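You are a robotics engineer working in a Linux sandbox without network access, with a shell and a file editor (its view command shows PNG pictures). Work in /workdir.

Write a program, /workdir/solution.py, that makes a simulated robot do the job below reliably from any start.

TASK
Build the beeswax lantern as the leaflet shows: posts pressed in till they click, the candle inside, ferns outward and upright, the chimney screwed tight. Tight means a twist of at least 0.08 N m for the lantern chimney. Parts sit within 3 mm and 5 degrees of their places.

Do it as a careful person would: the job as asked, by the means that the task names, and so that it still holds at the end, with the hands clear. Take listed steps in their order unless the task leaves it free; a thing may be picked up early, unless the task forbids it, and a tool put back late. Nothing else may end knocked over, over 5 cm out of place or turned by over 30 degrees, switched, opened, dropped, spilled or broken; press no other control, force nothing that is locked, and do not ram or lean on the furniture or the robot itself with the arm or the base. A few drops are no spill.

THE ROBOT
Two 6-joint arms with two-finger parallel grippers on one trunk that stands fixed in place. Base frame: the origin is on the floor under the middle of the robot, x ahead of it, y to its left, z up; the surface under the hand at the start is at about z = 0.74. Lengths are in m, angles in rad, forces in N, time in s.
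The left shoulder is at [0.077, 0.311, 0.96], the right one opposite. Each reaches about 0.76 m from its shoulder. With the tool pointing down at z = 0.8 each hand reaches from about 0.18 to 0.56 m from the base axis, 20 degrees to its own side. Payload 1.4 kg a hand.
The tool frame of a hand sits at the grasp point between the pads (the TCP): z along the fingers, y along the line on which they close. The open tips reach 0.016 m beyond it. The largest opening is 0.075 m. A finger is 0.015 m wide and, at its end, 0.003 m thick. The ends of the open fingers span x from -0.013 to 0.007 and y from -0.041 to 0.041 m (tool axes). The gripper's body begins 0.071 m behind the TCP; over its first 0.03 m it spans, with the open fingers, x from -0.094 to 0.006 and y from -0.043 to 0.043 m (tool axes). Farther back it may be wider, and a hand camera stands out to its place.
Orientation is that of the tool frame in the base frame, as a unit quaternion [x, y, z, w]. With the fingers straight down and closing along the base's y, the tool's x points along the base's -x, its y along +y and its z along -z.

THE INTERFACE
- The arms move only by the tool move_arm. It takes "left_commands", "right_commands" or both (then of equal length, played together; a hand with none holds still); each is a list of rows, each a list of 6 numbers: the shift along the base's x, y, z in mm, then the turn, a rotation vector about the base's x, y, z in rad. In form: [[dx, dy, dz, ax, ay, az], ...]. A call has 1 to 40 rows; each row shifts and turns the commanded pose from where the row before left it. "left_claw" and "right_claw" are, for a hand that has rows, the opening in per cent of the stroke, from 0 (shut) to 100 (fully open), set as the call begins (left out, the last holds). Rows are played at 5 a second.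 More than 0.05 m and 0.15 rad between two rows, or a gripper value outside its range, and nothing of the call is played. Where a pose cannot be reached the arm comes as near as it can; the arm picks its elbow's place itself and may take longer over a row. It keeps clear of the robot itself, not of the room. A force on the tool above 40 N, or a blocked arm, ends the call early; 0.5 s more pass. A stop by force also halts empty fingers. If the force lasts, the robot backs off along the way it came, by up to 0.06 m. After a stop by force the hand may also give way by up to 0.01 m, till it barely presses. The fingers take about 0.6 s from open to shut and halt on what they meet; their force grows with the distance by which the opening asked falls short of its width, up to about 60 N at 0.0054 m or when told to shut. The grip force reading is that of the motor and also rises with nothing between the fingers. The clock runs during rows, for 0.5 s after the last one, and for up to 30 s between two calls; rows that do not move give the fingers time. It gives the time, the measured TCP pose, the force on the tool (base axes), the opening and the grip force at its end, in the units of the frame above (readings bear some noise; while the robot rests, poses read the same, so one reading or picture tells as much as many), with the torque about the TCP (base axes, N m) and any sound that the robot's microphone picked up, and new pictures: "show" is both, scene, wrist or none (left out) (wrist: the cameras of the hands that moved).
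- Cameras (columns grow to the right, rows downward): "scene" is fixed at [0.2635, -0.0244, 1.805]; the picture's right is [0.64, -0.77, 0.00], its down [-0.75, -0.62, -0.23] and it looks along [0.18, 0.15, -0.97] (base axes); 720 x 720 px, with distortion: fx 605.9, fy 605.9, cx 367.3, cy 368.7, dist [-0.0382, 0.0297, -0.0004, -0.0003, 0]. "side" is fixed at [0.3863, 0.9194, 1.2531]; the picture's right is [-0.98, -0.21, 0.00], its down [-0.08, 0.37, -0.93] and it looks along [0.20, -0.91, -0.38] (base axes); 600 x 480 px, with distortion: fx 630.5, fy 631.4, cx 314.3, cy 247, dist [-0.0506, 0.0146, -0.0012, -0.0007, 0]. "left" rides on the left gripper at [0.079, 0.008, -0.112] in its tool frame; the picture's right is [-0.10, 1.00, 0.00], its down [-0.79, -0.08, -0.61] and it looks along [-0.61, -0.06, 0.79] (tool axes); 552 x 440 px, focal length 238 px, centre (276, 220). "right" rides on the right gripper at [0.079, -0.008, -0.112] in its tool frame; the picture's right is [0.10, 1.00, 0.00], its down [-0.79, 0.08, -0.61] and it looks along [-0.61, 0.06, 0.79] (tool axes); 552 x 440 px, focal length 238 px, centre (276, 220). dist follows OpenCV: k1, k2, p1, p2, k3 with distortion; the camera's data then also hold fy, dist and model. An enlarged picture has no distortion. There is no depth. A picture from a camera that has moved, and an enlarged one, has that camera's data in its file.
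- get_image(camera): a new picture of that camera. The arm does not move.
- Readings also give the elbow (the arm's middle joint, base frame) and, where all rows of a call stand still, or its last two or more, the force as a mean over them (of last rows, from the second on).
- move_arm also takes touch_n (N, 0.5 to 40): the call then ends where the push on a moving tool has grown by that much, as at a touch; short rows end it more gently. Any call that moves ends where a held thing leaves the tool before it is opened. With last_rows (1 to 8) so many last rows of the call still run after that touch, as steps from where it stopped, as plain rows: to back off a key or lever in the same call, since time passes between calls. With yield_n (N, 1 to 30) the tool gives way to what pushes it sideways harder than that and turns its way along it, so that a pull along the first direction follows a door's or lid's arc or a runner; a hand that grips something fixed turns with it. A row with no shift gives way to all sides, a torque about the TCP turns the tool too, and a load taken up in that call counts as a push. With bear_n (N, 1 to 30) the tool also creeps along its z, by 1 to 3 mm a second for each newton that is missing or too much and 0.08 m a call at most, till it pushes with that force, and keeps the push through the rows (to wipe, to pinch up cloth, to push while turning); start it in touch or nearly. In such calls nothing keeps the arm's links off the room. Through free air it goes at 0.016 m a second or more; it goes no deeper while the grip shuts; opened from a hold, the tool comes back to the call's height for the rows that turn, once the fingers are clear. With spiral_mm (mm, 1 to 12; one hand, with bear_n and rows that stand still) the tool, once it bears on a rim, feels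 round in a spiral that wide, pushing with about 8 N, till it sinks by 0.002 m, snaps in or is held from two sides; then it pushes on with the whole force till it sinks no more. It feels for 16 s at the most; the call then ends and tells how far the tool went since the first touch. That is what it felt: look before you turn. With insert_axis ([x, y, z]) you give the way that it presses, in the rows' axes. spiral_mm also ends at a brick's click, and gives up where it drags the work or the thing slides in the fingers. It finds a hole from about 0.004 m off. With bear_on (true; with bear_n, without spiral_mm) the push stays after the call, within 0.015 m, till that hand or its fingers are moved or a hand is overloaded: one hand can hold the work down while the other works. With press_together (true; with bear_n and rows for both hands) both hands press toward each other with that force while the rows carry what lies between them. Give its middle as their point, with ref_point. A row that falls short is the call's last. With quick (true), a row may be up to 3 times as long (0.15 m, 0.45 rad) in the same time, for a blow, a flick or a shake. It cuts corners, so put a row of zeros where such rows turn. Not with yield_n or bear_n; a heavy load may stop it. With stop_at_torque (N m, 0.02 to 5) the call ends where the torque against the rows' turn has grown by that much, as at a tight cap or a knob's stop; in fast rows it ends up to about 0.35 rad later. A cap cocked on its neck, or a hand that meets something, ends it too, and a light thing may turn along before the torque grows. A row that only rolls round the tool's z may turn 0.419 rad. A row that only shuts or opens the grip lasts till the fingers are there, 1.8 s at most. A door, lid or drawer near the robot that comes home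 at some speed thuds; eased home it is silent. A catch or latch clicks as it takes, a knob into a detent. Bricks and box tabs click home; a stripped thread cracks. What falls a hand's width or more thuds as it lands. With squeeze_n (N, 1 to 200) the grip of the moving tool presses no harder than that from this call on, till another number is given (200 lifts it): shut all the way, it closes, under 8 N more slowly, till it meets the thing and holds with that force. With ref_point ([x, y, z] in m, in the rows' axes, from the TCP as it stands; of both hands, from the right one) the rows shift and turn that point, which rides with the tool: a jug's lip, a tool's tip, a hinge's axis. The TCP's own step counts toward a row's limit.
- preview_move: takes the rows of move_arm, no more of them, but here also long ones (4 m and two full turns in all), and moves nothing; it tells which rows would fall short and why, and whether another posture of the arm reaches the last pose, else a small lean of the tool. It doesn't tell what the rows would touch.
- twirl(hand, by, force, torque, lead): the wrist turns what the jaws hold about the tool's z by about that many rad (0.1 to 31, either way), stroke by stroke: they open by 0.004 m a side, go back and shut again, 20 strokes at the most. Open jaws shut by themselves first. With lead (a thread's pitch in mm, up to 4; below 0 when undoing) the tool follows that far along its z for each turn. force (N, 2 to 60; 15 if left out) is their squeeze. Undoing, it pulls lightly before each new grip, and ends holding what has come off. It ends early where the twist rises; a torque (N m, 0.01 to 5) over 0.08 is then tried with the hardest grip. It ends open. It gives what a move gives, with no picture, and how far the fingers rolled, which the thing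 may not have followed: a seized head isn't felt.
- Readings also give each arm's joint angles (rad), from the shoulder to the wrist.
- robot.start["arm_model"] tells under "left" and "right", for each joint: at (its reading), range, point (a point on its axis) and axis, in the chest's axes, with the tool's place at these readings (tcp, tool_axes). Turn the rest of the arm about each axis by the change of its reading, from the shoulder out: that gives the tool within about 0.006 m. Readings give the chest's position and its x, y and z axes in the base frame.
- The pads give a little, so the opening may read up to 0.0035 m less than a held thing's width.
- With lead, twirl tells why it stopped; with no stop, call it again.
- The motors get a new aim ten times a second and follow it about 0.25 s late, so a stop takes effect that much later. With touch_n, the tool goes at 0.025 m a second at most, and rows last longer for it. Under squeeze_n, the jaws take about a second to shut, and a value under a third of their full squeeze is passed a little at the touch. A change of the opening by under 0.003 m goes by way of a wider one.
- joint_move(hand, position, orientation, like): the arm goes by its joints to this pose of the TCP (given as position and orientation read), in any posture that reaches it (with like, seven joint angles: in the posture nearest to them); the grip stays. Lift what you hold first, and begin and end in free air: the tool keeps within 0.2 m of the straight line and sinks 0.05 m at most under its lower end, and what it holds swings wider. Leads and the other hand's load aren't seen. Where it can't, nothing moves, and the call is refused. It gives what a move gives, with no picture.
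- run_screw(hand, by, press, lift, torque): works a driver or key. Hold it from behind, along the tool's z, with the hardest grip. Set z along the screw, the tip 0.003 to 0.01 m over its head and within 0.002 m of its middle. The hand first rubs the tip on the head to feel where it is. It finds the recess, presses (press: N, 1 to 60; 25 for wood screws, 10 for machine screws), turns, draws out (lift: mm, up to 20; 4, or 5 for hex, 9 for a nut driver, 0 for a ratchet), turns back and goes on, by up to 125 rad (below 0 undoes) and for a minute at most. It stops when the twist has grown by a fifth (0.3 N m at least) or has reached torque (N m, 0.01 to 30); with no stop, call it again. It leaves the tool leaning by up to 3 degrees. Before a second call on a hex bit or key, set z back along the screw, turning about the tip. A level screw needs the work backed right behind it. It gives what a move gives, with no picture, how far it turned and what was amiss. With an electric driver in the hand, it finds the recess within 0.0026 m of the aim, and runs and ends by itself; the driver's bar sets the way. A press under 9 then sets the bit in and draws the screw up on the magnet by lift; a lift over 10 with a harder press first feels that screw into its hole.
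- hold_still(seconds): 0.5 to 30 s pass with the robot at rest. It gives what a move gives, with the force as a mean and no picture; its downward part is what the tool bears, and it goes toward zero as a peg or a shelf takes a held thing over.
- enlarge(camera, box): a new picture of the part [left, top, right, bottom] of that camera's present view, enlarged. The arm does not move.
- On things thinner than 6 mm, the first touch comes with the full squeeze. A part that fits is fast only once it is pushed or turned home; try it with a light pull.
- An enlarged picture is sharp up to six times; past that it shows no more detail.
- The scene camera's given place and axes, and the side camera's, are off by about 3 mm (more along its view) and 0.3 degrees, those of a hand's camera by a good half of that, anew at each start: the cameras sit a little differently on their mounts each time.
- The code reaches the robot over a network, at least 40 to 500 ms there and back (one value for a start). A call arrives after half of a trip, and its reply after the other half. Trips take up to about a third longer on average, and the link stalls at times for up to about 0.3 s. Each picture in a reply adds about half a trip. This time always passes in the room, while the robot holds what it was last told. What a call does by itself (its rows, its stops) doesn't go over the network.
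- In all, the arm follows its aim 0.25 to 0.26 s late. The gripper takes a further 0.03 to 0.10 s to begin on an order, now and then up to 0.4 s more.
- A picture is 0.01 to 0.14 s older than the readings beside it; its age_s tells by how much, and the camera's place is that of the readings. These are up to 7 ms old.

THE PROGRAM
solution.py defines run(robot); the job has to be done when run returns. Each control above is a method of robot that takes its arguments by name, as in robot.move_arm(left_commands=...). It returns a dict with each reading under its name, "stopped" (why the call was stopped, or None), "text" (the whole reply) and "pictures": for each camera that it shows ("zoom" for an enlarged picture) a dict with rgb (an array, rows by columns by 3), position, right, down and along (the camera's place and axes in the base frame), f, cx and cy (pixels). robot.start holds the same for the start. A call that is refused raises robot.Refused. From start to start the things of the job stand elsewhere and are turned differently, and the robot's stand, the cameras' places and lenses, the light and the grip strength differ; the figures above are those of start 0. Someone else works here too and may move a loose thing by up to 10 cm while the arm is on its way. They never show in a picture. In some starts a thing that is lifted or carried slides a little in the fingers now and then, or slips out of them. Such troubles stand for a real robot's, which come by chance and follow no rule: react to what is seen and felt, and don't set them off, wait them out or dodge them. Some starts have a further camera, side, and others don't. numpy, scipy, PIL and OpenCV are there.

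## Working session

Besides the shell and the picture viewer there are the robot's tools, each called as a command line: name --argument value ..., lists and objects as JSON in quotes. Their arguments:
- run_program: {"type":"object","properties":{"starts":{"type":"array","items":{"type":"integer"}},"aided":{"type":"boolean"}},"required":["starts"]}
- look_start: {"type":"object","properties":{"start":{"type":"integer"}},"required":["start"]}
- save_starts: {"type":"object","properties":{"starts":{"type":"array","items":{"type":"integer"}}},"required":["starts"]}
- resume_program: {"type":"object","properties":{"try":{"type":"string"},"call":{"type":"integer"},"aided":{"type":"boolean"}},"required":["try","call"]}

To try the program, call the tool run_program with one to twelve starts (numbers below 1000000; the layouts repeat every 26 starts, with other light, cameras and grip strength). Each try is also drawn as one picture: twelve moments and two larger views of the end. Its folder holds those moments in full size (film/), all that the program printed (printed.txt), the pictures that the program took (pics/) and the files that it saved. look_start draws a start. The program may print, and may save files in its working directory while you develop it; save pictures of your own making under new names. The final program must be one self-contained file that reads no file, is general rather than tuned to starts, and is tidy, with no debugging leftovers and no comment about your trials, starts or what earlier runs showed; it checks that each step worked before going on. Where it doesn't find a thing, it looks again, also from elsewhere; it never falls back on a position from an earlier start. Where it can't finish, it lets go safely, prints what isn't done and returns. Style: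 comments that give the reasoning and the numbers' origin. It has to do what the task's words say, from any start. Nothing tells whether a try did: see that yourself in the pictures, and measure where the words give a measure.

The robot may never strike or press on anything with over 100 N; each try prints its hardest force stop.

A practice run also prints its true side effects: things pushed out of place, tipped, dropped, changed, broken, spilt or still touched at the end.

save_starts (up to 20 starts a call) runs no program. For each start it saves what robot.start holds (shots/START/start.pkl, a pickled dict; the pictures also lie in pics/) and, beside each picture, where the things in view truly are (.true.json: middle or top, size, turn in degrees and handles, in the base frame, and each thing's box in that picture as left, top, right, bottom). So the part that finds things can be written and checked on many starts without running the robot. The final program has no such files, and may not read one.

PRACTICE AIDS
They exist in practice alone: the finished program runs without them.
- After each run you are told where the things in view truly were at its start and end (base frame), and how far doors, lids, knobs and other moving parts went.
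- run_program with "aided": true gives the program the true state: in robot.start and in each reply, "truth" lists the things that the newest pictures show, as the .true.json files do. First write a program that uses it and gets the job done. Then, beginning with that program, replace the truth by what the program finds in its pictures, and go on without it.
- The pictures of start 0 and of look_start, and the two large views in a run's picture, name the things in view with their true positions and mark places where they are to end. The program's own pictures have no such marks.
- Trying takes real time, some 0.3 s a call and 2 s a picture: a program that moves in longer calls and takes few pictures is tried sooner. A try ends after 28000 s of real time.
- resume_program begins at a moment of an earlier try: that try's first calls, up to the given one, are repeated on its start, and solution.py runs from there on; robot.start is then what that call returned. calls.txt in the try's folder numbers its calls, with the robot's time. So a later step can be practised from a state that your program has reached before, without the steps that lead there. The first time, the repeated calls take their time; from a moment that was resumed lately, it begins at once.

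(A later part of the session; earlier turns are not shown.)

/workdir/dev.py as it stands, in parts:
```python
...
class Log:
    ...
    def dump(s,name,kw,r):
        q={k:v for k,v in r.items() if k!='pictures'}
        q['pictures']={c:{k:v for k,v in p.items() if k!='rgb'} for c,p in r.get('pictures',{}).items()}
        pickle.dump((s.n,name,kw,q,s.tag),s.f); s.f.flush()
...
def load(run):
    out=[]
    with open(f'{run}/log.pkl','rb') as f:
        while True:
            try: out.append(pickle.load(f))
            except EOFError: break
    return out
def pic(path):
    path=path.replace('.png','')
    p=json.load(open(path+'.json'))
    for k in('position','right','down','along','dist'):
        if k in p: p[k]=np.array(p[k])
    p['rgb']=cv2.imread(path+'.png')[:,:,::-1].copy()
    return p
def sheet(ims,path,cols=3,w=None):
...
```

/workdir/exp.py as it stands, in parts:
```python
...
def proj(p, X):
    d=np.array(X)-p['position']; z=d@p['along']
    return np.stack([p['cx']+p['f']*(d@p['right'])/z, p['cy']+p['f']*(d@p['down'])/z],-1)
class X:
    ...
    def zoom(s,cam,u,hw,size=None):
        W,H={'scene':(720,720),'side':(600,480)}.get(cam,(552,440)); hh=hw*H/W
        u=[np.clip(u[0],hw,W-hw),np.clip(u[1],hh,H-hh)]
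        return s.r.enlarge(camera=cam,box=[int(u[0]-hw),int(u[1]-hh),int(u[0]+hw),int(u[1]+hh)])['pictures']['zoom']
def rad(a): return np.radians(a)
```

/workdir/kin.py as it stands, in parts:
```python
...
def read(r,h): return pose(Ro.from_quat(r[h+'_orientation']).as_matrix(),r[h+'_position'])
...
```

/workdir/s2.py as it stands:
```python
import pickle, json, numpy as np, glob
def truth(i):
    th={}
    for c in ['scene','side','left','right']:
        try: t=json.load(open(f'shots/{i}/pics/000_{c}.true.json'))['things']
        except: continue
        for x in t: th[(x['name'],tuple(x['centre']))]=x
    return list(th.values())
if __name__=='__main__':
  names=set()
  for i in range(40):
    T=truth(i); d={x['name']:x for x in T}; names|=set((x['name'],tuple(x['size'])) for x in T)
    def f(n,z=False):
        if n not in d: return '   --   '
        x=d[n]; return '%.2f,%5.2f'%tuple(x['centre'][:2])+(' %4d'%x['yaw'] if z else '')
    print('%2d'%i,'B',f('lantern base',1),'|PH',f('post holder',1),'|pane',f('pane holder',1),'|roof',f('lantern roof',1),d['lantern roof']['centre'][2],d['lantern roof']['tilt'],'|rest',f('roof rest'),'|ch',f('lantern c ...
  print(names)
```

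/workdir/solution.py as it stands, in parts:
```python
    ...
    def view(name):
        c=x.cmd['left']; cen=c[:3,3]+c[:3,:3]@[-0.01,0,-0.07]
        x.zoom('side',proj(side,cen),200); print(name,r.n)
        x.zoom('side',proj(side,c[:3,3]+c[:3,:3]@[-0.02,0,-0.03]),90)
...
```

View /workdir/v/a.png

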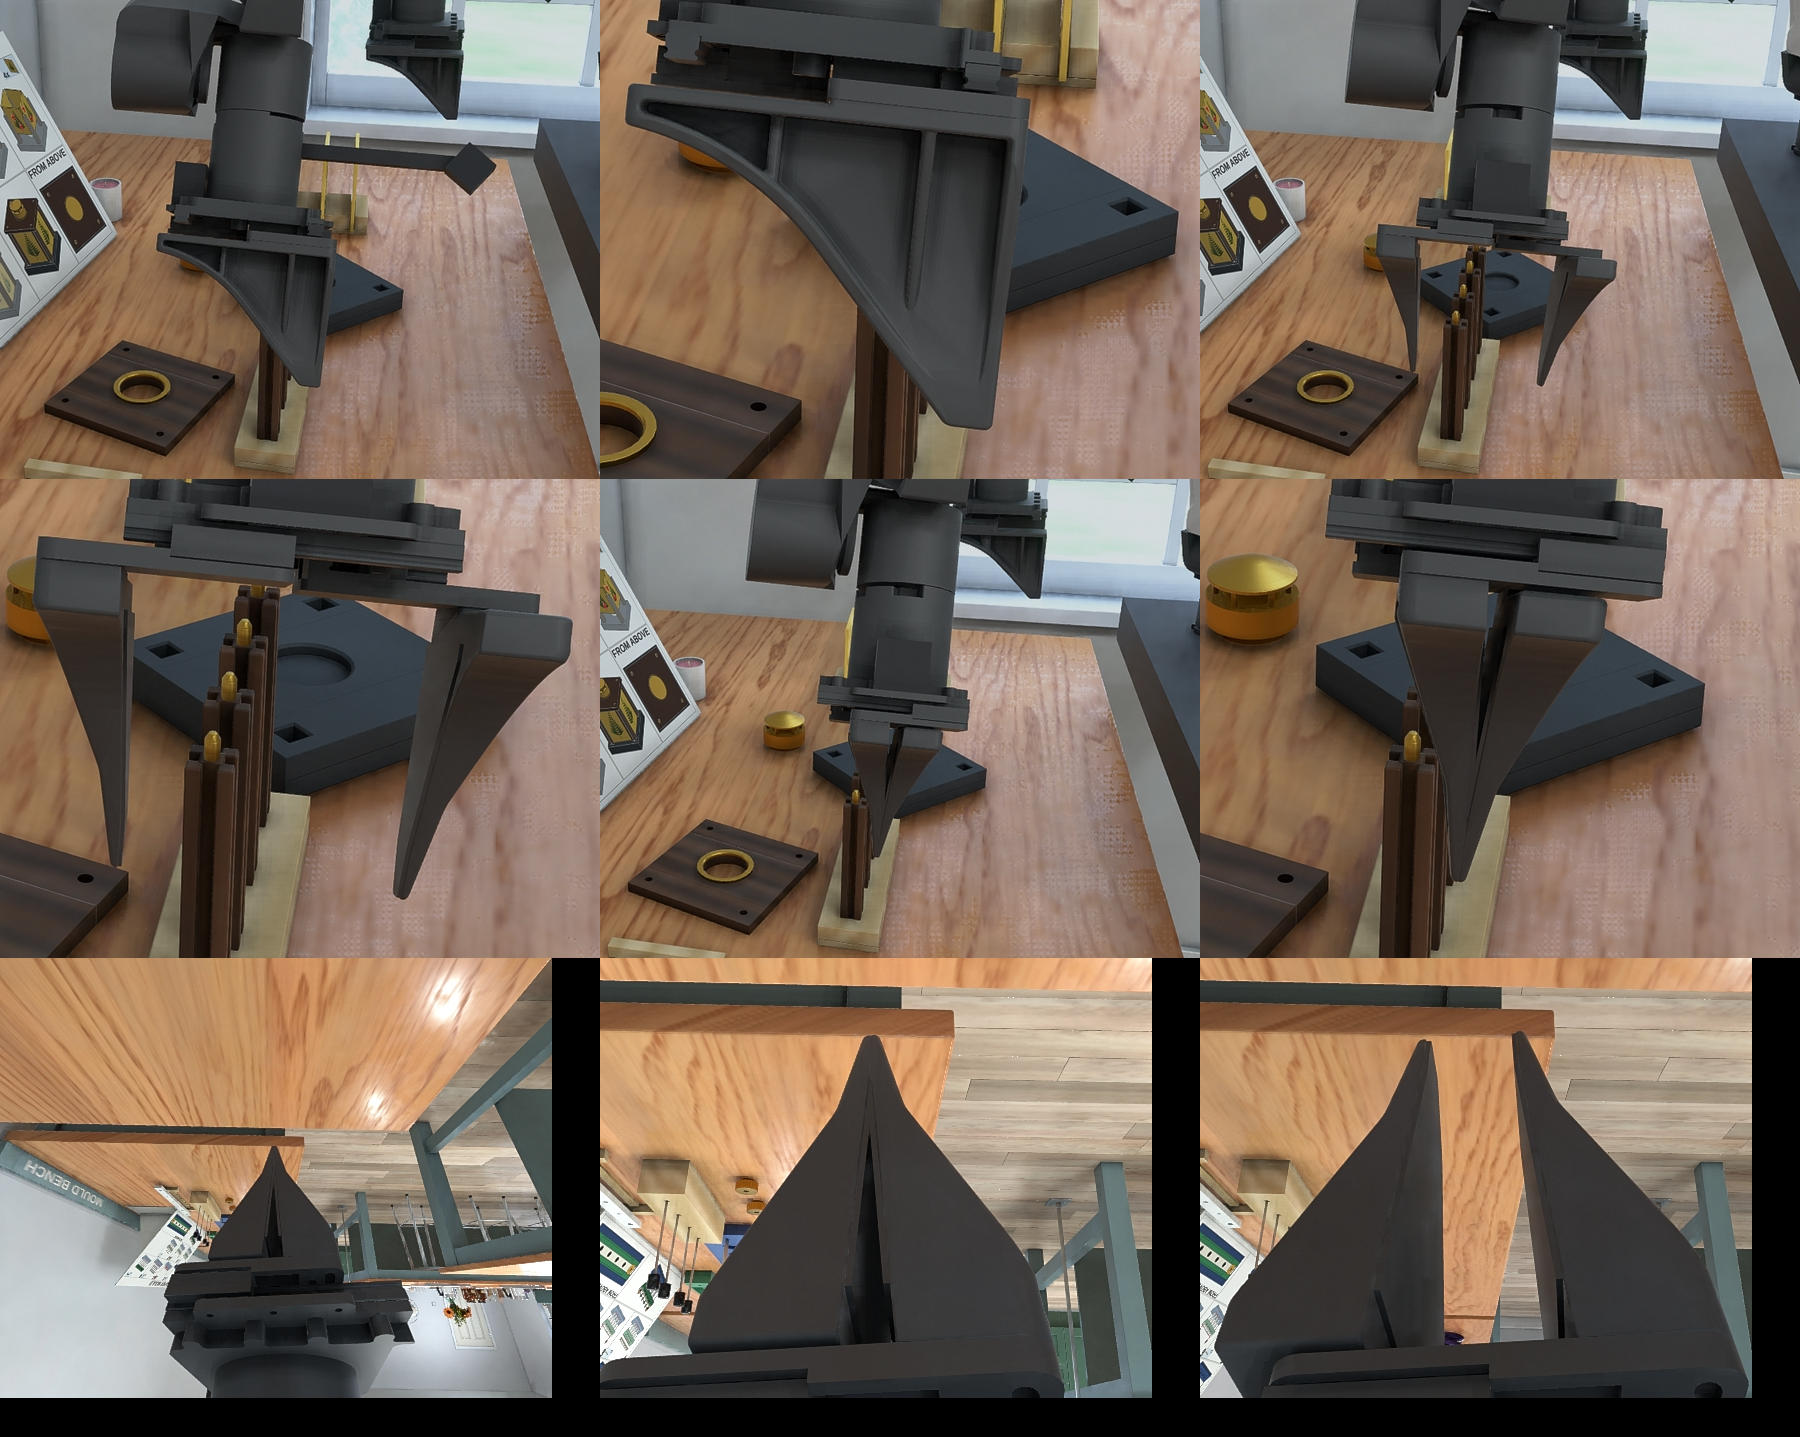

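View /workdir/v/b.png

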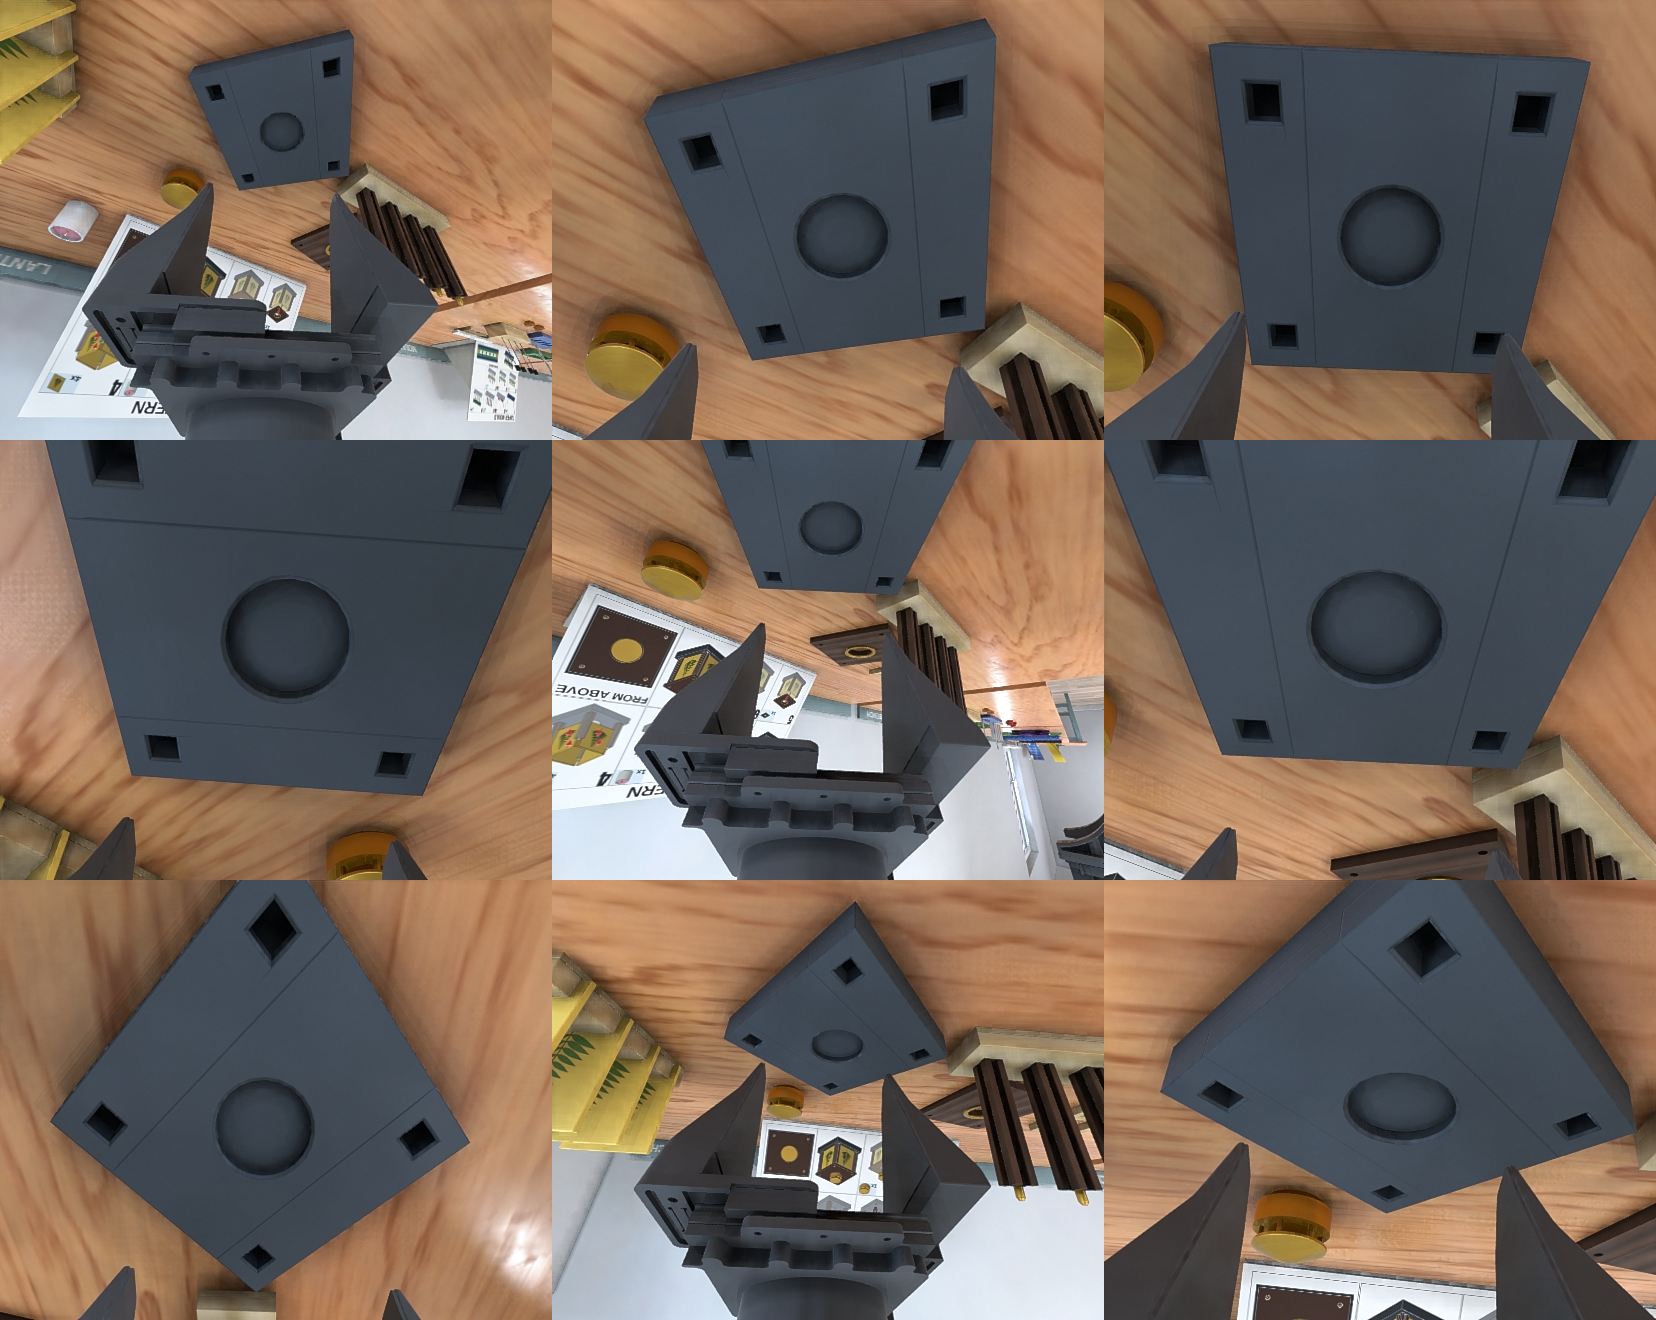

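```bash
cd /workdir; df -h . | tail -1
cat > src/10_geometry.py <<'E'
# ---------------------------------------------------------------------------
# Poses and the arms' kinematics
# ---------------------------------------------------------------------------
TABLE = 0.74
SIDE = {"left": 1.0, "right": -1.0}
OTHER = {"left": "right", "right": "left"}
DEG = np.pi / 180
UPRIGHT = np.array([0.0, 0.0, 1.0])
POINT_DOWN = np.diag([-1.0, 1.0, -1.0])     # the tool's axes with the fingers down

# Link lengths and joint ranges as robot.start["arm_model"] gives them.
UPPER_ARM = 0.264
FOREARM = np.hypot(0.245, 0.06)
FOREARM_BEND = np.arctan2(0.06, 0.245)
WRIST_DROP = 0.074
WRIST_TO_TCP = np.array([0.044, 0.0, 0.1663])
JOINT_LOW = np.array([-2.583, -1.536, 0.035, -1.536, 0.035, -2.059])
JOINT_HIGH = np.array([3.019, 2.059, 3.054, 1.536, 3.107, 2.059])


def rot_x(a):
    c, s = math.cos(a), math.sin(a)
    return np.array([[1, 0, 0], [0, c, -s], [0, s, c]])


def rot_y(a):
    c, s = math.cos(a), math.sin(a)
    return np.array([[c, 0, s], [0, 1, 0], [-s, 0, c]])


def rot_z(a):
    c, s = math.cos(a), math.sin(a)
    return np.array([[c, -s, 0], [s, c, 0], [0, 0, 1]])


def rotation(vector):
    return cv2.Rodrigues(np.asarray(vector, float))[0]


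def rotation_vector(R):
    return Rotation.from_matrix(R).as_rotvec()


def pose(R=None, p=(0, 0, 0)):
    T = np.eye(4)
    if R is not None:
        T[:3, :3] = R
    T[:3, 3] = p
    return T


def shift(x=0.0, y=0.0, z=0.0):
    return pose(None, (x, y, z))


def standing(x, y, yaw, z=TABLE):
    return pose(rot_z(yaw), (x, y, z))


def inverse(T):
    return pose(T[:3, :3].T, -T[:3, :3].T @ T[:3, 3])


def apply(T, points):
    return np.asarray(points) @ T[:3, :3].T + T[:3, 3]


def nudge(step):
    """The pose of a small step: three shifts, then a rotation vector."""
    return pose(rotation(step[3:]), step[:3])


def step_of(T):
    return np.concatenate([T[:3, 3], rotation_vector(T[:3, :3])])


def gap(A, B):
    """Distance and angle between two poses."""
    return norm(A[:3, 3] - B[:3, 3]), norm(rotation_vector(A[:3, :3].T @ B[:3, :3]))


def between(A, B, part):
    turn = rotation_vector(B[:3, :3] @ A[:3, :3].T)
    return pose(rotation(turn * part) @ A[:3, :3], A[:3, 3] + (B[:3, 3] - A[:3, 3]) * part)


def yaw_of(T):
    return math.atan2(T[1, 0] - T[0, 1], T[0, 0] + T[1, 1])


def lean_of(T):
    return math.acos(min(1.0, max(-1.0, T[2, 2])))


def wrap(angle, period=2 * np.pi):
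    return (angle + period / 2) % period - period / 2


def unit(v):
    return v / np.maximum(norm(v, axis=-1, keepdims=True), 1e-12)


def tool_axes(heading, tilt):
    """Fingers tilted from straight down toward `heading`; they close level."""
    return rot_z(heading) @ rot_y(-tilt) @ POINT_DOWN


def shoulder(hand):
    return np.array([0.06, 0.3 * SIDE[hand], 0.96])


def bearing(hand, point):
    d = np.asarray(point)[:2] - shoulder(hand)[:2]
    return math.atan2(d[1], d[0])


def chain(hand, q):
    """The tool's pose, and a point on and the direction of each joint's axis."""
    s = SIDE[hand]
    R1 = rot_z(-s * q[0])
    p2 = shoulder(hand) + R1[:, 0] * 0.02
    R2 = R1 @ rot_y(q[1])
    p3 = p2 + R2[:, 2] * UPPER_ARM
    R3 = R2 @ rot_y(q[2] - np.pi / 2)
    p4 = p3 + R3 @ (0.245, 0, 0.06)
    R4 = R3 @ rot_y(q[3] - np.pi / 2)
    p5 = p4 - R4[:, 2] * WRIST_DROP
    R5 = R4 @ rot_x(s * (q[4] - np.pi / 2))
    R = R5 @ rot_z(s * q[5]) @ POINT_DOWN
    points = np.array([shoulder(hand), p2, p3, p4, p5, p5])
    axes = np.array([-s * UPRIGHT, R1[:, 1], R1[:, 1], R1[:, 1], s * R4[:, 0], s * R5[:, 2]])
    return pose(R, p5 + R @ WRIST_TO_TCP), points, axes


def forward(hand, q):
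    return chain(hand, q)[0]


def jacobian(hand, q):
    """The TCP's shift and turn (base axes) for each joint's turn."""
    T, points, axes = chain(hand, q)
    return np.vstack([np.cross(axes, T[:3, 3] - points).T, axes.T])


def solve_joints(hand, T):
    """Joint angles (elbow up) for a tool pose, and the reach to spare in m."""
    s, R = SIDE[hand], T[:3, :3]
    w = T[:3, 3] - R @ WRIST_TO_TCP - shoulder(hand)
    swing = math.atan2(w[1], w[0])
    M = rot_z(-swing) @ R @ POINT_DOWN
    pitch = math.atan2(M[0, 2], M[2, 2])
    sway = -math.asin(min(1.0, max(-1.0, M[1, 2])))
    roll = math.atan2(M[1, 0], M[1, 1])
    r = math.hypot(w[0], w[1]) - 0.02 + WRIST_DROP * math.sin(pitch)
    z = w[2] + WRIST_DROP * math.cos(pitch)
    d = math.hypot(r, z)
    bend = math.acos(min(1.0, max(-1.0, (d * d - UPPER_ARM ** 2 - FOREARM ** 2) / (2 * UPPER_ARM * FOREARM))))
    q2 = math.atan2(r, z) - math.atan2(FOREARM * math.sin(bend), UPPER_ARM + FOREARM * math.cos(bend))
    q3 = bend + FOREARM_BEND
    q = np.array([-s * swing, q2, q3, pitch - q2 - q3 + np.pi, s * sway + np.pi / 2, s * roll])
    return q, UPPER_ARM + FOREARM - d


def ease(hand, T):
    """How far a pose is inside the arm's range, in rad; below 0 it is out of reach.

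    0.1 m of spare reach counts as 1 rad.
    """
    q, spare = solve_joints(hand, T)
    return min((q - JOINT_LOW).min(), (JOINT_HIGH - q).min(), spare * 10)


E
cat > src/00_head.py <<'E'
"""Builds the beeswax lantern."""
import itertools
import math

import cv2
import numpy as np
from numpy.linalg import norm
from scipy.spatial import ConvexHull
from scipy.spatial.transform import Rotation


E
cat > src/20_shapes.py <<'E'
# ---------------------------------------------------------------------------
# Shapes: convex solids that hide things, and the edges that a picture shows
# ---------------------------------------------------------------------------
class Solid:
    """A convex body, as its corners and the planes round it."""

    def __init__(self, corners, planes=None):
        self.corners = np.asarray(corners, float)
        if planes is None:
            planes = np.unique(ConvexHull(self.corners).equations.round(6), axis=0)
        self.planes = planes
        self.middle = self.corners.mean(0)
        self.radius = norm(self.corners - self.middle, axis=1).max()

    def moved(self, T):
        normals = self.planes[:, :3] @ T[:3, :3].T
        return Solid(apply(T, self.corners), np.c_[normals, self.planes[:, 3] - normals @ T[:3, 3]])

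    def hides(self, eye, points, grow):
        """Whether the way from the eye to each point leads through the solid."""
        rays = points - eye
        length = norm(rays, axis=1)
        to_middle = self.middle - eye
        along = rays @ to_middle / length
        reach = self.radius + max(grow, 0) * 2
        near = (to_middle @ to_middle - along ** 2 < reach ** 2) & (along - reach < length)
        hidden = np.zeros(len(points), bool)
        if near.any():
            rate = rays[near] @ self.planes[:, :3].T
            rate[rate == 0] = 1e-12
            t = -(self.planes[:, :3] @ eye + self.planes[:, 3] - grow) / rate
            enter = np.where(rate < 0, t, 0).max(1)
            leave = np.where(rate > 0, t, 1).min(1)
            hidden[near] = enter < np.minimum(leave, 1)
        return hidden

    def clearance(self, points):
        """Distance of the points from the solid (a lower bound off its corners)."""
        return (points @ self.planes[:, :3].T + self.planes[:, 3]).max(1)


def block(x, y, z):
    return Solid(list(itertools.product(x, y, z)))


def ring_points(radius, z, count, centre=(0, 0)):
    a = np.arange(count) * 2 * np.pi / count
    return np.c_[centre[0] + radius * np.cos(a), centre[1] + radius * np.sin(a), np.full(count, z)]


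def drum(r0, z0, r1, z1, count=16):
    return Solid(np.vstack([ring_points(r0, z0, count), ring_points(r1, z1, count)]))


class Shape:
    """Edges as points with their direction, round flanks, and solids."""

    def __init__(self):
        self.points = np.zeros((0, 3))
        self.tangents = np.zeros((0, 3))
        self.weights = np.zeros(0)
        self.flanks = []
        self.solids = []

    def _add(self, points, tangents, weight):
        self.points = np.vstack([self.points, points])
        self.tangents = np.vstack([self.tangents, np.broadcast_to(tangents, points.shape)])
        self.weights = np.append(self.weights, np.broadcast_to(weight, len(points)))

    def line(self, a, b, spacing, weight=1.0):
        a, b = np.asarray(a, float), np.asarray(b, float)
        count = max(1, round(norm(b - a) / spacing))
        self._add(a + np.outer((np.arange(count) + 0.5) / count, b - a), unit(b - a), weight)

    def rectangle(self, x, y, z, spacing, weight=1.0):
        corners = [(x[0], y[0], z), (x[1], y[0], z), (x[1], y[1], z), (x[0], y[1], z)]
        for k in range(4):
            self.line(corners[k - 1], corners[k], spacing, weight)

    def circle(self, radius, z, count, centre=(0, 0), weight=1.0):
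        spokes = ring_points(1, 0, count)
        self._add(ring_points(radius, z, count, centre), np.cross(UPRIGHT, spokes), weight)

    def box(self, x, y, z, spacing, foot=1.0):
        """A block with its edges; `foot` weighs those that a shadow may blur."""
        self.solids.append(block(x, y, z))
        self.rectangle(x, y, z[1], spacing)
        if foot:
            self.rectangle(x, y, z[0], spacing, foot)
        for cx, cy in itertools.product(x, y):
            self.line((cx, cy, z[0]), (cx, cy, z[1]), spacing)

    def flank(self, radius, z0, z1, count):
        """An upright cylinder's two outlines, which depend on the viewpoint."""
        self.flanks.append((np.eye(4), radius, z0 + (np.arange(count) + 0.5) / count * (z1 - z0)))

    def include(self, other, T):
        self._add(apply(T, other.points), other.tangents @ T[:3, :3].T, other.weights)
        self.flanks += [(T @ F, radius, heights) for F, radius, heights in other.flanks]
        self.solids += [solid.moved(T) for solid in other.solids]
        return self

    def edges_from(self, eye):
        """Points, directions and weights of the edges, seen from `eye` (own axes)."""
        points, tangents, weights = [self.points], [self.tangents], [self.weights]
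        for F, radius, heights in self.flanks:
            e = apply(inverse(F), eye)
            spread = math.acos(min(1.0, radius / max(math.hypot(e[0], e[1]), 1e-9)))
            for a in math.atan2(e[1], e[0]) + np.array([-spread, spread]):
                line = np.c_[np.full((len(heights), 2), (radius * math.cos(a), radius * math.sin(a))), heights]
                points.append(apply(F, line))
                tangents.append(np.tile(F[:3, 2], (len(heights), 1)))
                weights.append(np.ones(len(heights)))
        return np.vstack(points), np.vstack(tangents), np.concatenate(weights)


E
cat > src/30_vision.py <<'E'
# ---------------------------------------------------------------------------
# Measuring: shapes are fitted to the edges in pictures
# ---------------------------------------------------------------------------
class Frame:
    """A pose (in its parent's axes) that a fit may change, and how sure it is.

    `spread` holds the standard deviations of three shifts and three turns in
    the frame's own axes; None fixes the frame.
    """

    def __init__(self, T, spread=None, parent=None):
        self.T = T.copy()
        self.expected = T.copy()
        self.spread = None if spread is None else np.asarray(spread, float)
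        self.parent = parent

    def world(self):
        return self.T if self.parent is None else self.parent.world() @ self.T

    def lineage(self):
        return [self] + (self.parent.lineage() if self.parent else [])


class View:
    """A picture and the frame of the camera that took it."""

    def __init__(self, picture, frame):
        self.frame = frame
        self.f, self.cx, self.cy = picture["f"], picture["cx"], picture["cy"]
        image = picture["rgb"]
        if "dist" in picture:
            K = np.array([[self.f, 0, self.cx], [0, picture["fy"], self.cy], [0, 0, 1]])
            ideal = np.array([[self.f, 0, self.cx], [0, self.f, self.cy], [0, 0, 1]])
            image = cv2.undistort(image, K, np.asarray(picture["dist"], float), None, ideal)
        self.image = cv2.GaussianBlur(image.astype(np.float32), (0, 0), 0.7)
        self.height, self.width = image.shape[:2]

    def project(self, points):
        """Pixels and depths of points in the base frame."""
        local = apply(inverse(self.frame.world()), points)
        depth = np.maximum(local[..., 2], 1e-3)
        return local[..., :2] / depth[..., None] * self.f + (self.cx, self.cy), depth

    def on_level(self, pixels, z):
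        """Where the rays through these pixels meet the height z."""
        C = self.frame.world()
        pixels = np.asarray(pixels, float)
        rays = np.concatenate([(pixels - (self.cx, self.cy)) / self.f, np.ones_like(pixels[..., :1])], -1)
        rays = rays @ C[:3, :3].T
        return C[:3, 3] + rays * ((z - C[2, 3]) / rays[..., 2:])

    def inside(self, pixels, margin=3):
        return ((pixels >= margin) & (pixels < (self.width - margin, self.height - margin))).all(-1)

    def colours(self, pixels):
        """The colours at a two-dimensional array of places (pixel middles lie at .5)."""
        pixels = (pixels - 0.5).astype(np.float32)
        return cv2.remap(self.image, pixels, None, cv2.INTER_LINEAR, borderMode=cv2.BORDER_REPLICATE)


def camera_pose(picture):
    axes = np.column_stack([picture["right"], picture["down"], picture["along"]])
    u, _, vt = np.linalg.svd(axes)
    return pose(u @ vt, picture["position"])


class Body:
    """A shape at a frame. `margin` widens it where it only hides other things."""

    def __init__(self, shape, frame, margin=0.0005):
        self.shape, self.frame, self.margin = shape, frame, margin


def unhidden(eye, points, bodies, owner=None):
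    """Which points (base frame) no body hides from the eye."""
    seen = np.ones(len(points), bool)
    for body in bodies:
        back = inverse(body.frame.world())
        local_eye, local = apply(back, eye), apply(back, points)
        # A body's own edges lie on its surface, so it is taken a little smaller.
        grow = -0.0002 if body is owner else body.margin
        for solid in body.shape.solids:
            seen &= ~solid.hides(local_eye, local, grow)
    return seen


class Edges:
    """The edge points of one body that one view should show."""

    def __init__(self, view, body, screens):
        self.view, self.body = view, body
        T, eye = body.frame.world(), view.frame.world()[:3, 3]
        points, tangents, weights = body.shape.edges_from(apply(inverse(T), eye))
        world = apply(T, points)
        pixels, depth = view.project(world)
        # An edge that runs nearly along the line of sight has no direction in the picture.
        across = norm(np.cross(tangents @ T[:3, :3].T, unit(world - eye)), axis=1)
        keep = view.inside(pixels) & (depth > 0.02) & (across > 0.25)
        keep[keep] = unhidden(eye, world[keep], screens, body)
        self.points, self.tangents, self.weights = points[keep], tangents[keep], weights[keep]
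        self.found = self.pixels = self.normals = np.zeros((0, 2))
        self.strength = np.zeros(0)

    def place(self):
        T = self.body.frame.world()
        self.world = apply(T, self.points)
        self.pixels, self.depth = self.view.project(self.world)
        ahead = self.view.project(apply(T, self.points + self.tangents * 1e-4))[0]
        along = unit(ahead - self.pixels)
        self.normals = np.c_[-along[:, 1], along[:, 0]]

    def search(self, reach):
        """Finds for each point the clearest colour step within `reach` (m) across it."""
        self.place()
        window = np.clip(reach * self.view.f / self.depth, 1.2, 30)
        half = int(window.max() * 2) + 4
        offsets = np.arange(-half, half + 1) * 0.5
        along = np.c_[self.normals[:, 1], -self.normals[:, 0]]
        line = self.pixels[:, None] + self.normals[:, None] * offsets[None, :, None]
        profile = sum(self.view.colours(line + along[:, None] * s) for s in (-2, -1, 0, 1, 2)) / 5
        step = norm(profile[:, 2:] - profile[:, :-2], axis=2)
        # A step counts relative to the brightness round it, so that dark parts keep their edges.
        contrast = (step / (profile[:, 1:-1].mean(2) + 25))[:, 1:-1]
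        offsets = offsets[2:-2]
        left, middle, right = step[:, :-2], step[:, 1:-1], step[:, 2:]
        peak = (middle >= left) & (middle > right) & (abs(offsets) <= window[:, None])
        clear = contrast / (contrast + 0.12)
        merit = np.where(peak, clear * np.exp(-0.5 * (offsets / window[:, None] * 1.3) ** 2), 0)
        best, rows = merit.argmax(1), np.arange(len(merit))
        a, b, c = left[rows, best], middle[rows, best], right[rows, best]
        offset = offsets[best] + 0.25 * np.clip((a - c) / np.minimum(a - 2 * b + c, -1e-6), -1, 1)
        self.found = self.pixels + self.normals * offset[:, None]
        self.strength = np.where(merit[rows, best] > 0, np.clip(contrast[rows, best] / 0.1 - 0.25, 0, 1), 0)
        self.window = window

    def misses(self):
        return ((self.found - self.pixels) * self.normals).sum(1)

    def slopes(self, frames):
        """How each point moves across its edge as each free frame is nudged."""
        C = self.view.frame.world()
        flat = (self.pixels - (self.view.cx, self.view.cy)) / self.view.f
        push = np.c_[self.normals, -(self.normals * flat).sum(1)] * (self.view.f / self.depth)[:, None]
        push = push @ C[:3, :3].T
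        J = np.zeros((len(push), 6 * len(frames)))
        for k, frame in enumerate(frames):
            sign = (frame in self.body.frame.lineage()) - (frame in self.view.frame.lineage())
            if sign:
                T = frame.world()
                own = push @ T[:3, :3]
                J[:, 6 * k:6 * k + 6] = sign * np.c_[own, np.cross(apply(inverse(T), self.world), own)]
        return J


def fit(views, bodies, screens=(), reaches=(0.004, 0.0025, 0.0015, 0.001, 0.0007)):
    """Moves the free frames till the bodies' edges lie on those in the views.

    Returns the Edges of each view and body, from which `support` tells how
    well a body was found. Each free frame gets `doubt`, its covariance.
    """
    frames = []
    for item in list(views) + list(bodies):
        frames += [f for f in item.frame.lineage() if f.spread is not None and f not in frames]
    prior = np.concatenate([1 / f.spread ** 2 for f in frames])
    screens = list(bodies) + list(screens)
    sets = []
    for stage, reach in enumerate(reaches):
        if stage % 2 == 0:
            sets = [Edges(view, body, screens) for view in views for body in bodies]
            sets = [edges for edges in sets if len(edges.points)]
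        for edges in sets:
            edges.search(reach)
        for _ in range(4):
            H = np.diag(prior)
            g = prior * np.concatenate([-step_of(inverse(f.expected) @ f.T) for f in frames])
            for edges in sets:
                edges.place()
                miss = edges.misses()
                # Cauchy weights drop the points that caught a foreign edge.
                weight = edges.weights * edges.strength / (1 + (miss / (0.35 * edges.window)) ** 2)
                # Errors along one edge go together, so a point counts as if 1 px off.
                weight = weight / np.maximum(1.0, 0.3 * edges.window) ** 2
                J = edges.slopes(frames)
                H = H + J.T @ (J * weight[:, None])
                g = g + J.T @ (miss * weight)
            change = np.linalg.solve(H, g)
            for k, frame in enumerate(frames):
                frame.T = frame.T @ nudge(change[6 * k:6 * k + 6])
    doubt = np.linalg.inv(H)
    for k, frame in enumerate(frames):
        frame.doubt = doubt[6 * k:6 * k + 6, 6 * k:6 * k + 6]
    for edges in sets:
        edges.place()
    return sets


def support(sets, body=None):
    """The share of the expected edges that were found in place, and their number."""
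    hits = total = 0.0
    for edges in sets:
        if body is None or edges.body is body:
            close = abs(edges.misses()) < np.maximum(0.8, 0.0004 * edges.view.f / edges.depth)
            hits += (edges.weights * edges.strength * close).sum()
            total += edges.weights.sum()
    return hits / max(total, 1e-9), total


E
cat > src/25_parts.py <<'E'
# The parts' sizes in m, measured in enlarged pictures. Each part's origin is
# the middle of its underside, with z up.
CORNERS = [(1, 1), (-1, 1), (-1, -1), (1, -1)]
BASE_HALF, BASE_HEIGHT = 0.07, 0.026
SOCKET_AT = 0.052                   # sockets, pins and the roof's holes, from the middle
WELL_RADIUS, WELL_DEPTH = 0.0225, 0.006
POST_HALF, GROOVE_HALF, GROOVE_DEPTH = 0.009, 0.0032, 0.005
TENON_HALF, TENON = 0.0055, 0.012
POST_TOP, PIN_TOP, PIN_RADIUS = 0.122, 0.132, 0.0026
PANE_HALF, PANE_THICK, PANE_HEIGHT = 0.047, 0.005, 0.108
ROOF_HALF, ROOF_THICK, RING_TOP = 0.066, 0.010, 0.013
RING_INNER, RING_OUTER = 0.020, 0.025
CANDLE_RADIUS, CANDLE_HEIGHT = 0.022, 0.05
CHIMNEY_RADIUS, CHIMNEY_HEIGHT = 0.026, 0.044


def span(middle, half):
    return middle - half, middle + half


def base_shape():
    shape = Shape()
    shape.box(span(0, BASE_HALF), span(0, BASE_HALF), (0, BASE_HEIGHT), 0.005, foot=0.5)
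    for sx, sy in CORNERS:
        x, y = sx * SOCKET_AT, sy * SOCKET_AT
        shape.rectangle(span(x, 0.0075), span(y, 0.0075), BASE_HEIGHT, 0.004)
    shape.circle(WELL_RADIUS + 0.001, BASE_HEIGHT, 28, weight=0.5)
    return shape


def post_shape():
    shape = Shape()
    for sx, sy in CORNERS:
        shape.box(sorted((sx * GROOVE_HALF, sx * POST_HALF)), sorted((sy * GROOVE_HALF, sy * POST_HALF)),
                  (TENON, POST_TOP), 0.008)
    core = span(0, POST_HALF - GROOVE_DEPTH)
    shape.solids.append(block(core, core, (TENON, POST_TOP)))
    shape.box(span(0, TENON_HALF), span(0, TENON_HALF), (0, TENON), 0.004)
    shape.flank(PIN_RADIUS, POST_TOP, PIN_TOP - 0.003, 3)
    return shape


def pane_shape():
    shape = Shape()
    shape.box(span(0, PANE_HALF), span(0, PANE_THICK / 2), (0, PANE_HEIGHT), 0.005)
    return shape


def roof_shape():
    shape = Shape()
    shape.box(span(0, ROOF_HALF), span(0, ROOF_HALF), (0, ROOF_THICK), 0.005, foot=0.7)
    shape.circle(RING_OUTER, RING_TOP, 32)
    shape.circle(RING_INNER, RING_TOP, 24, weight=0.5)
    for sx, sy in CORNERS:
        shape.circle(0.003, ROOF_THICK, 8, (sx * SOCKET_AT, sy * SOCKET_AT))
    return shape


def candle_shape():
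    shape = Shape()
    shape.solids.append(drum(CANDLE_RADIUS, 0, CANDLE_RADIUS, CANDLE_HEIGHT, 24))
    shape.circle(CANDLE_RADIUS, 0, 32)
    shape.circle(CANDLE_RADIUS, CANDLE_HEIGHT, 32)
    shape.circle(0.0195, CANDLE_HEIGHT, 32, weight=0.5)
    shape.flank(CANDLE_RADIUS, 0, CANDLE_HEIGHT, 12)
    return shape


def chimney_shape():
    shape = Shape()
    shape.solids += [drum(CHIMNEY_RADIUS, 0.004, CHIMNEY_RADIUS, 0.026, 24), drum(0.025, 0.035, 0.001, CHIMNEY_HEIGHT, 24)]
    shape.circle(CHIMNEY_RADIUS, 0.004, 32)
    shape.circle(CHIMNEY_RADIUS, 0.026, 32)
    shape.circle(0.025, 0.035, 32)
    shape.flank(CHIMNEY_RADIUS, 0.004, 0.026, 8)
    return shape


def post_holder_shape():
    shape = Shape()
    shape.box(span(0, 0.095), span(0, 0.026), (0, 0.02), 0.006, foot=0.5)
    return shape


def pane_holder_shape():
    shape = Shape()
    shape.box(span(0, 0.04), span(0, 0.08), (0, 0.026), 0.006, foot=0.5)
    return shape


SHAPES = {"base": base_shape(), "post": post_shape(), "pane": pane_shape(), "roof": roof_shape(),
          "candle": candle_shape(), "chimney": chimney_shape(),
          "post holder": post_holder_shape(), "pane holder": pane_holder_shape()}


E
cat > lib.py <<'E'
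"""Loads the parts of the program into one namespace, with drawing aids."""
import glob as _g
for _f in sorted(_g.glob('/workdir/src/*.py')): exec(compile(open(_f).read(),_f,'exec'))
from dev import Log,load,pic,sheet
import os,json,pickle,time
def overlay(view,sets,scale=2,crop=None):
    im=cv2.resize(view.image.clip(0,255).astype(np.uint8)[:,:,::-1],None,fx=scale,fy=scale,interpolation=cv2.INTER_CUBIC)
    im=(255*(im/255.)**0.7).astype(np.uint8)
    for e in sets:
        if e.view is not view: continue
        e.place()
        ok=(abs(e.misses())<np.maximum(0.8,0.0004*view.f/e.depth))&(e.strength>0.3) if len(e.found)==len(e.pixels) else np.zeros(len(e.pixels),bool)
        for p,n,o in zip(e.pixels,e.normals,ok):
            t=np.array([n[1],-n[0]])*2.5; c=p*scale-0.5
            cv2.line(im,tuple(((c-t)*16).astype(int)),tuple(((c+t)*16).astype(int)),(0,255,0) if o else (255,0,255),1,cv2.LINE_AA,4)
    if crop is not None: im=im[int(crop[1]*scale):int(crop[3]*scale),int(crop[0]*scale):int(crop[2]*scale)]
    return im
def runpics(run):
    """log entries with their pictures attached"""
    L=load(run); files=sorted(_g.glob(run+'/pics/*.png'),key=lambda f:int(os.path.basename(f).split('_')[0]))
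    groups={}
    for f in files: groups.setdefault(int(os.path.basename(f).split('_')[0]),[]).append(f)
    keys=sorted(groups); k=0
    for e in L:
        if e[3]['pictures']:
            for f in groups[keys[k]]:
                c=os.path.basename(f)[:-4].split('_')[1]
                if c in e[3]['pictures']: e[3]['pictures'][c]['file']=f
            k+=1
    return L
def getpic(p):
    p=dict(p); p['rgb']=cv2.imread(p['file'])[:,:,::-1].copy(); return p
NAMES={'lantern base':'base','lantern post':'post','beeswax pane':'pane','lantern roof':'roof','votive candle':'candle','lantern chimney':'chimney','post holder':'post holder','pane holder':'pane holder'}
def truth_poses(T):
    return [(NAMES[x['name']],standing(x['centre'][0],x['centre'][1],x['yaw']*DEG,x['foot_top_z'][0])) for x in T if x['name'] in NAMES]
E
cat > t1.py <<'E'
from lib import *
import s2
TP=truth_poses(s2.truth(0))
L=runpics('runs/004_start0')
zs=[getpic(e[3]['pictures']['zoom']) for e in L if e[1]=='enlarge'] if 0 else None
E
cat > t1.py <<'E'
from lib import *
import s2
TP=truth_poses(s2.truth(0))
P=[pic(f) for f in sorted(glob.glob('runs/004_start0/pics/*zoom.png'))] if (glob:=__import__('glob')) else 0
cams={'scene':Frame(camera_pose(P[0]),[.003]*3+[.005]*3),'side':Frame(camera_pose(P[7]),[.003]*3+[.005]*3)}
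V=[View(p,cams['scene' if p['rgb'].shape[0]==720 else 'side']) for p in P[:13]]
B=[Body(SHAPES[n],Frame(T,[.0005,.0005,.0001,.0001,.0001,.01])) for n,T in TP]
t=time.time()
S=fit(V,B,reaches=(0.008,0.006,0.004,0.004,0.0025,0.0015,0.001,0.0007))
print(time.time()-t)
for c in cams.values(): print(step_of(inverse(c.expected)@c.T)*1000)
for b,(n,T) in zip(B,TP): print(n,step_of(inverse(T)@b.frame.T)*1000,support(S,b))
pickle.dump(({k:c.T for k,c in cams.items()},[(n,b.frame.T) for b,(n,T) in zip(B,TP)]),open('v/w0.pkl','wb'))
sheet([overlay(V[k],S,1.25) for k in (0,2,5,1)],'v/a.png',2)
sheet([overlay(V[k],S,1.5) for k in (10,12,9,11)],'v/b.png',2)
E
python3 t1.py
```

```text
/dev/vda        252G  1.7G   80G   3% /
2.8590493202209473
[-2.9842 -3.2325 -2.1436 -1.3981  4.0029  1.1797]
[-2.9863  0.6336 -3.3431 -1.1671  6.758   2.1765]
base [ 0.8347 -0.0464  0.0917  0.0007 -0.0063  2.3161] (np.float64(0.8231686454257066), np.float64(806.0))
candle [ 1.0952  0.3086 -0.0919  0.0039 -0.0065 -0.0181] (np.float64(0.7045249516071554), np.float64(179.0))
pane [-0.3655 -0.3924 -0.0114  0.0067 -0.0004 -9.5528] (np.float64(0.6211547694708172), np.float64(228.0))
pane [-0.2645 -0.2557 -0.0001  0.0036 -0.0025  2.4196] (np.float64(0.6934011139738279), np.float64(254.0))
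pane [-0.4118 -0.1791 -0.0047  0.001  -0.0039  4.8462] (np.float64(0.5527454772700182), np.float64(247.0))
pane [-0.6214 -0.1442 -0.0085  0.0047 -0.0032  4.0793] (np.float64(0.6091102661926355), np.float64(268.0))
roof [-1.3143 -1.4882 -0.0289  0.0097 -0.0125  2.1111] (np.float64(0.7034948158155355), np.float64(777.9000000000001))
post [ 3.4297 -2.1789 -0.0327  0.0173  0.0092 66.4839] (np.float64(0.6493033566562455), np.float64(463.0))
post [ 2.4515 -2.4873 -0.0014  0.0149  0.0111 46.6228] (np.float64(0.5042257670158615), np.float64(434.0))
post [ 0.1716 -1.2105 -0.0072  0.0012  0.0038 35.1217] (np.float64(0.47101064085286887), np.float64(354.0))
post [-1.6613  2.1454  0.0644 -0.0117 -0.0077 -3.1921] (np.float64(0.7245107154819846), np.float64(181.0))
chimney [-0.1958  0.1587  0.0061  0.0027 -0.004  -0.1148] (np.float64(0.636986814103685), np.float64(444.0))
pane holder [-0.7731 -0.3643  0.0221  0.0048  0.0048 -5.6575] (np.float64(0.6308543717348447), np.float64(279.0))
post holder [ -1.7459   1.8271  -0.0014   0.0003  -0.006  -10.7713] (np.float64(0.7704640782605379), np.float64(312.0))
```

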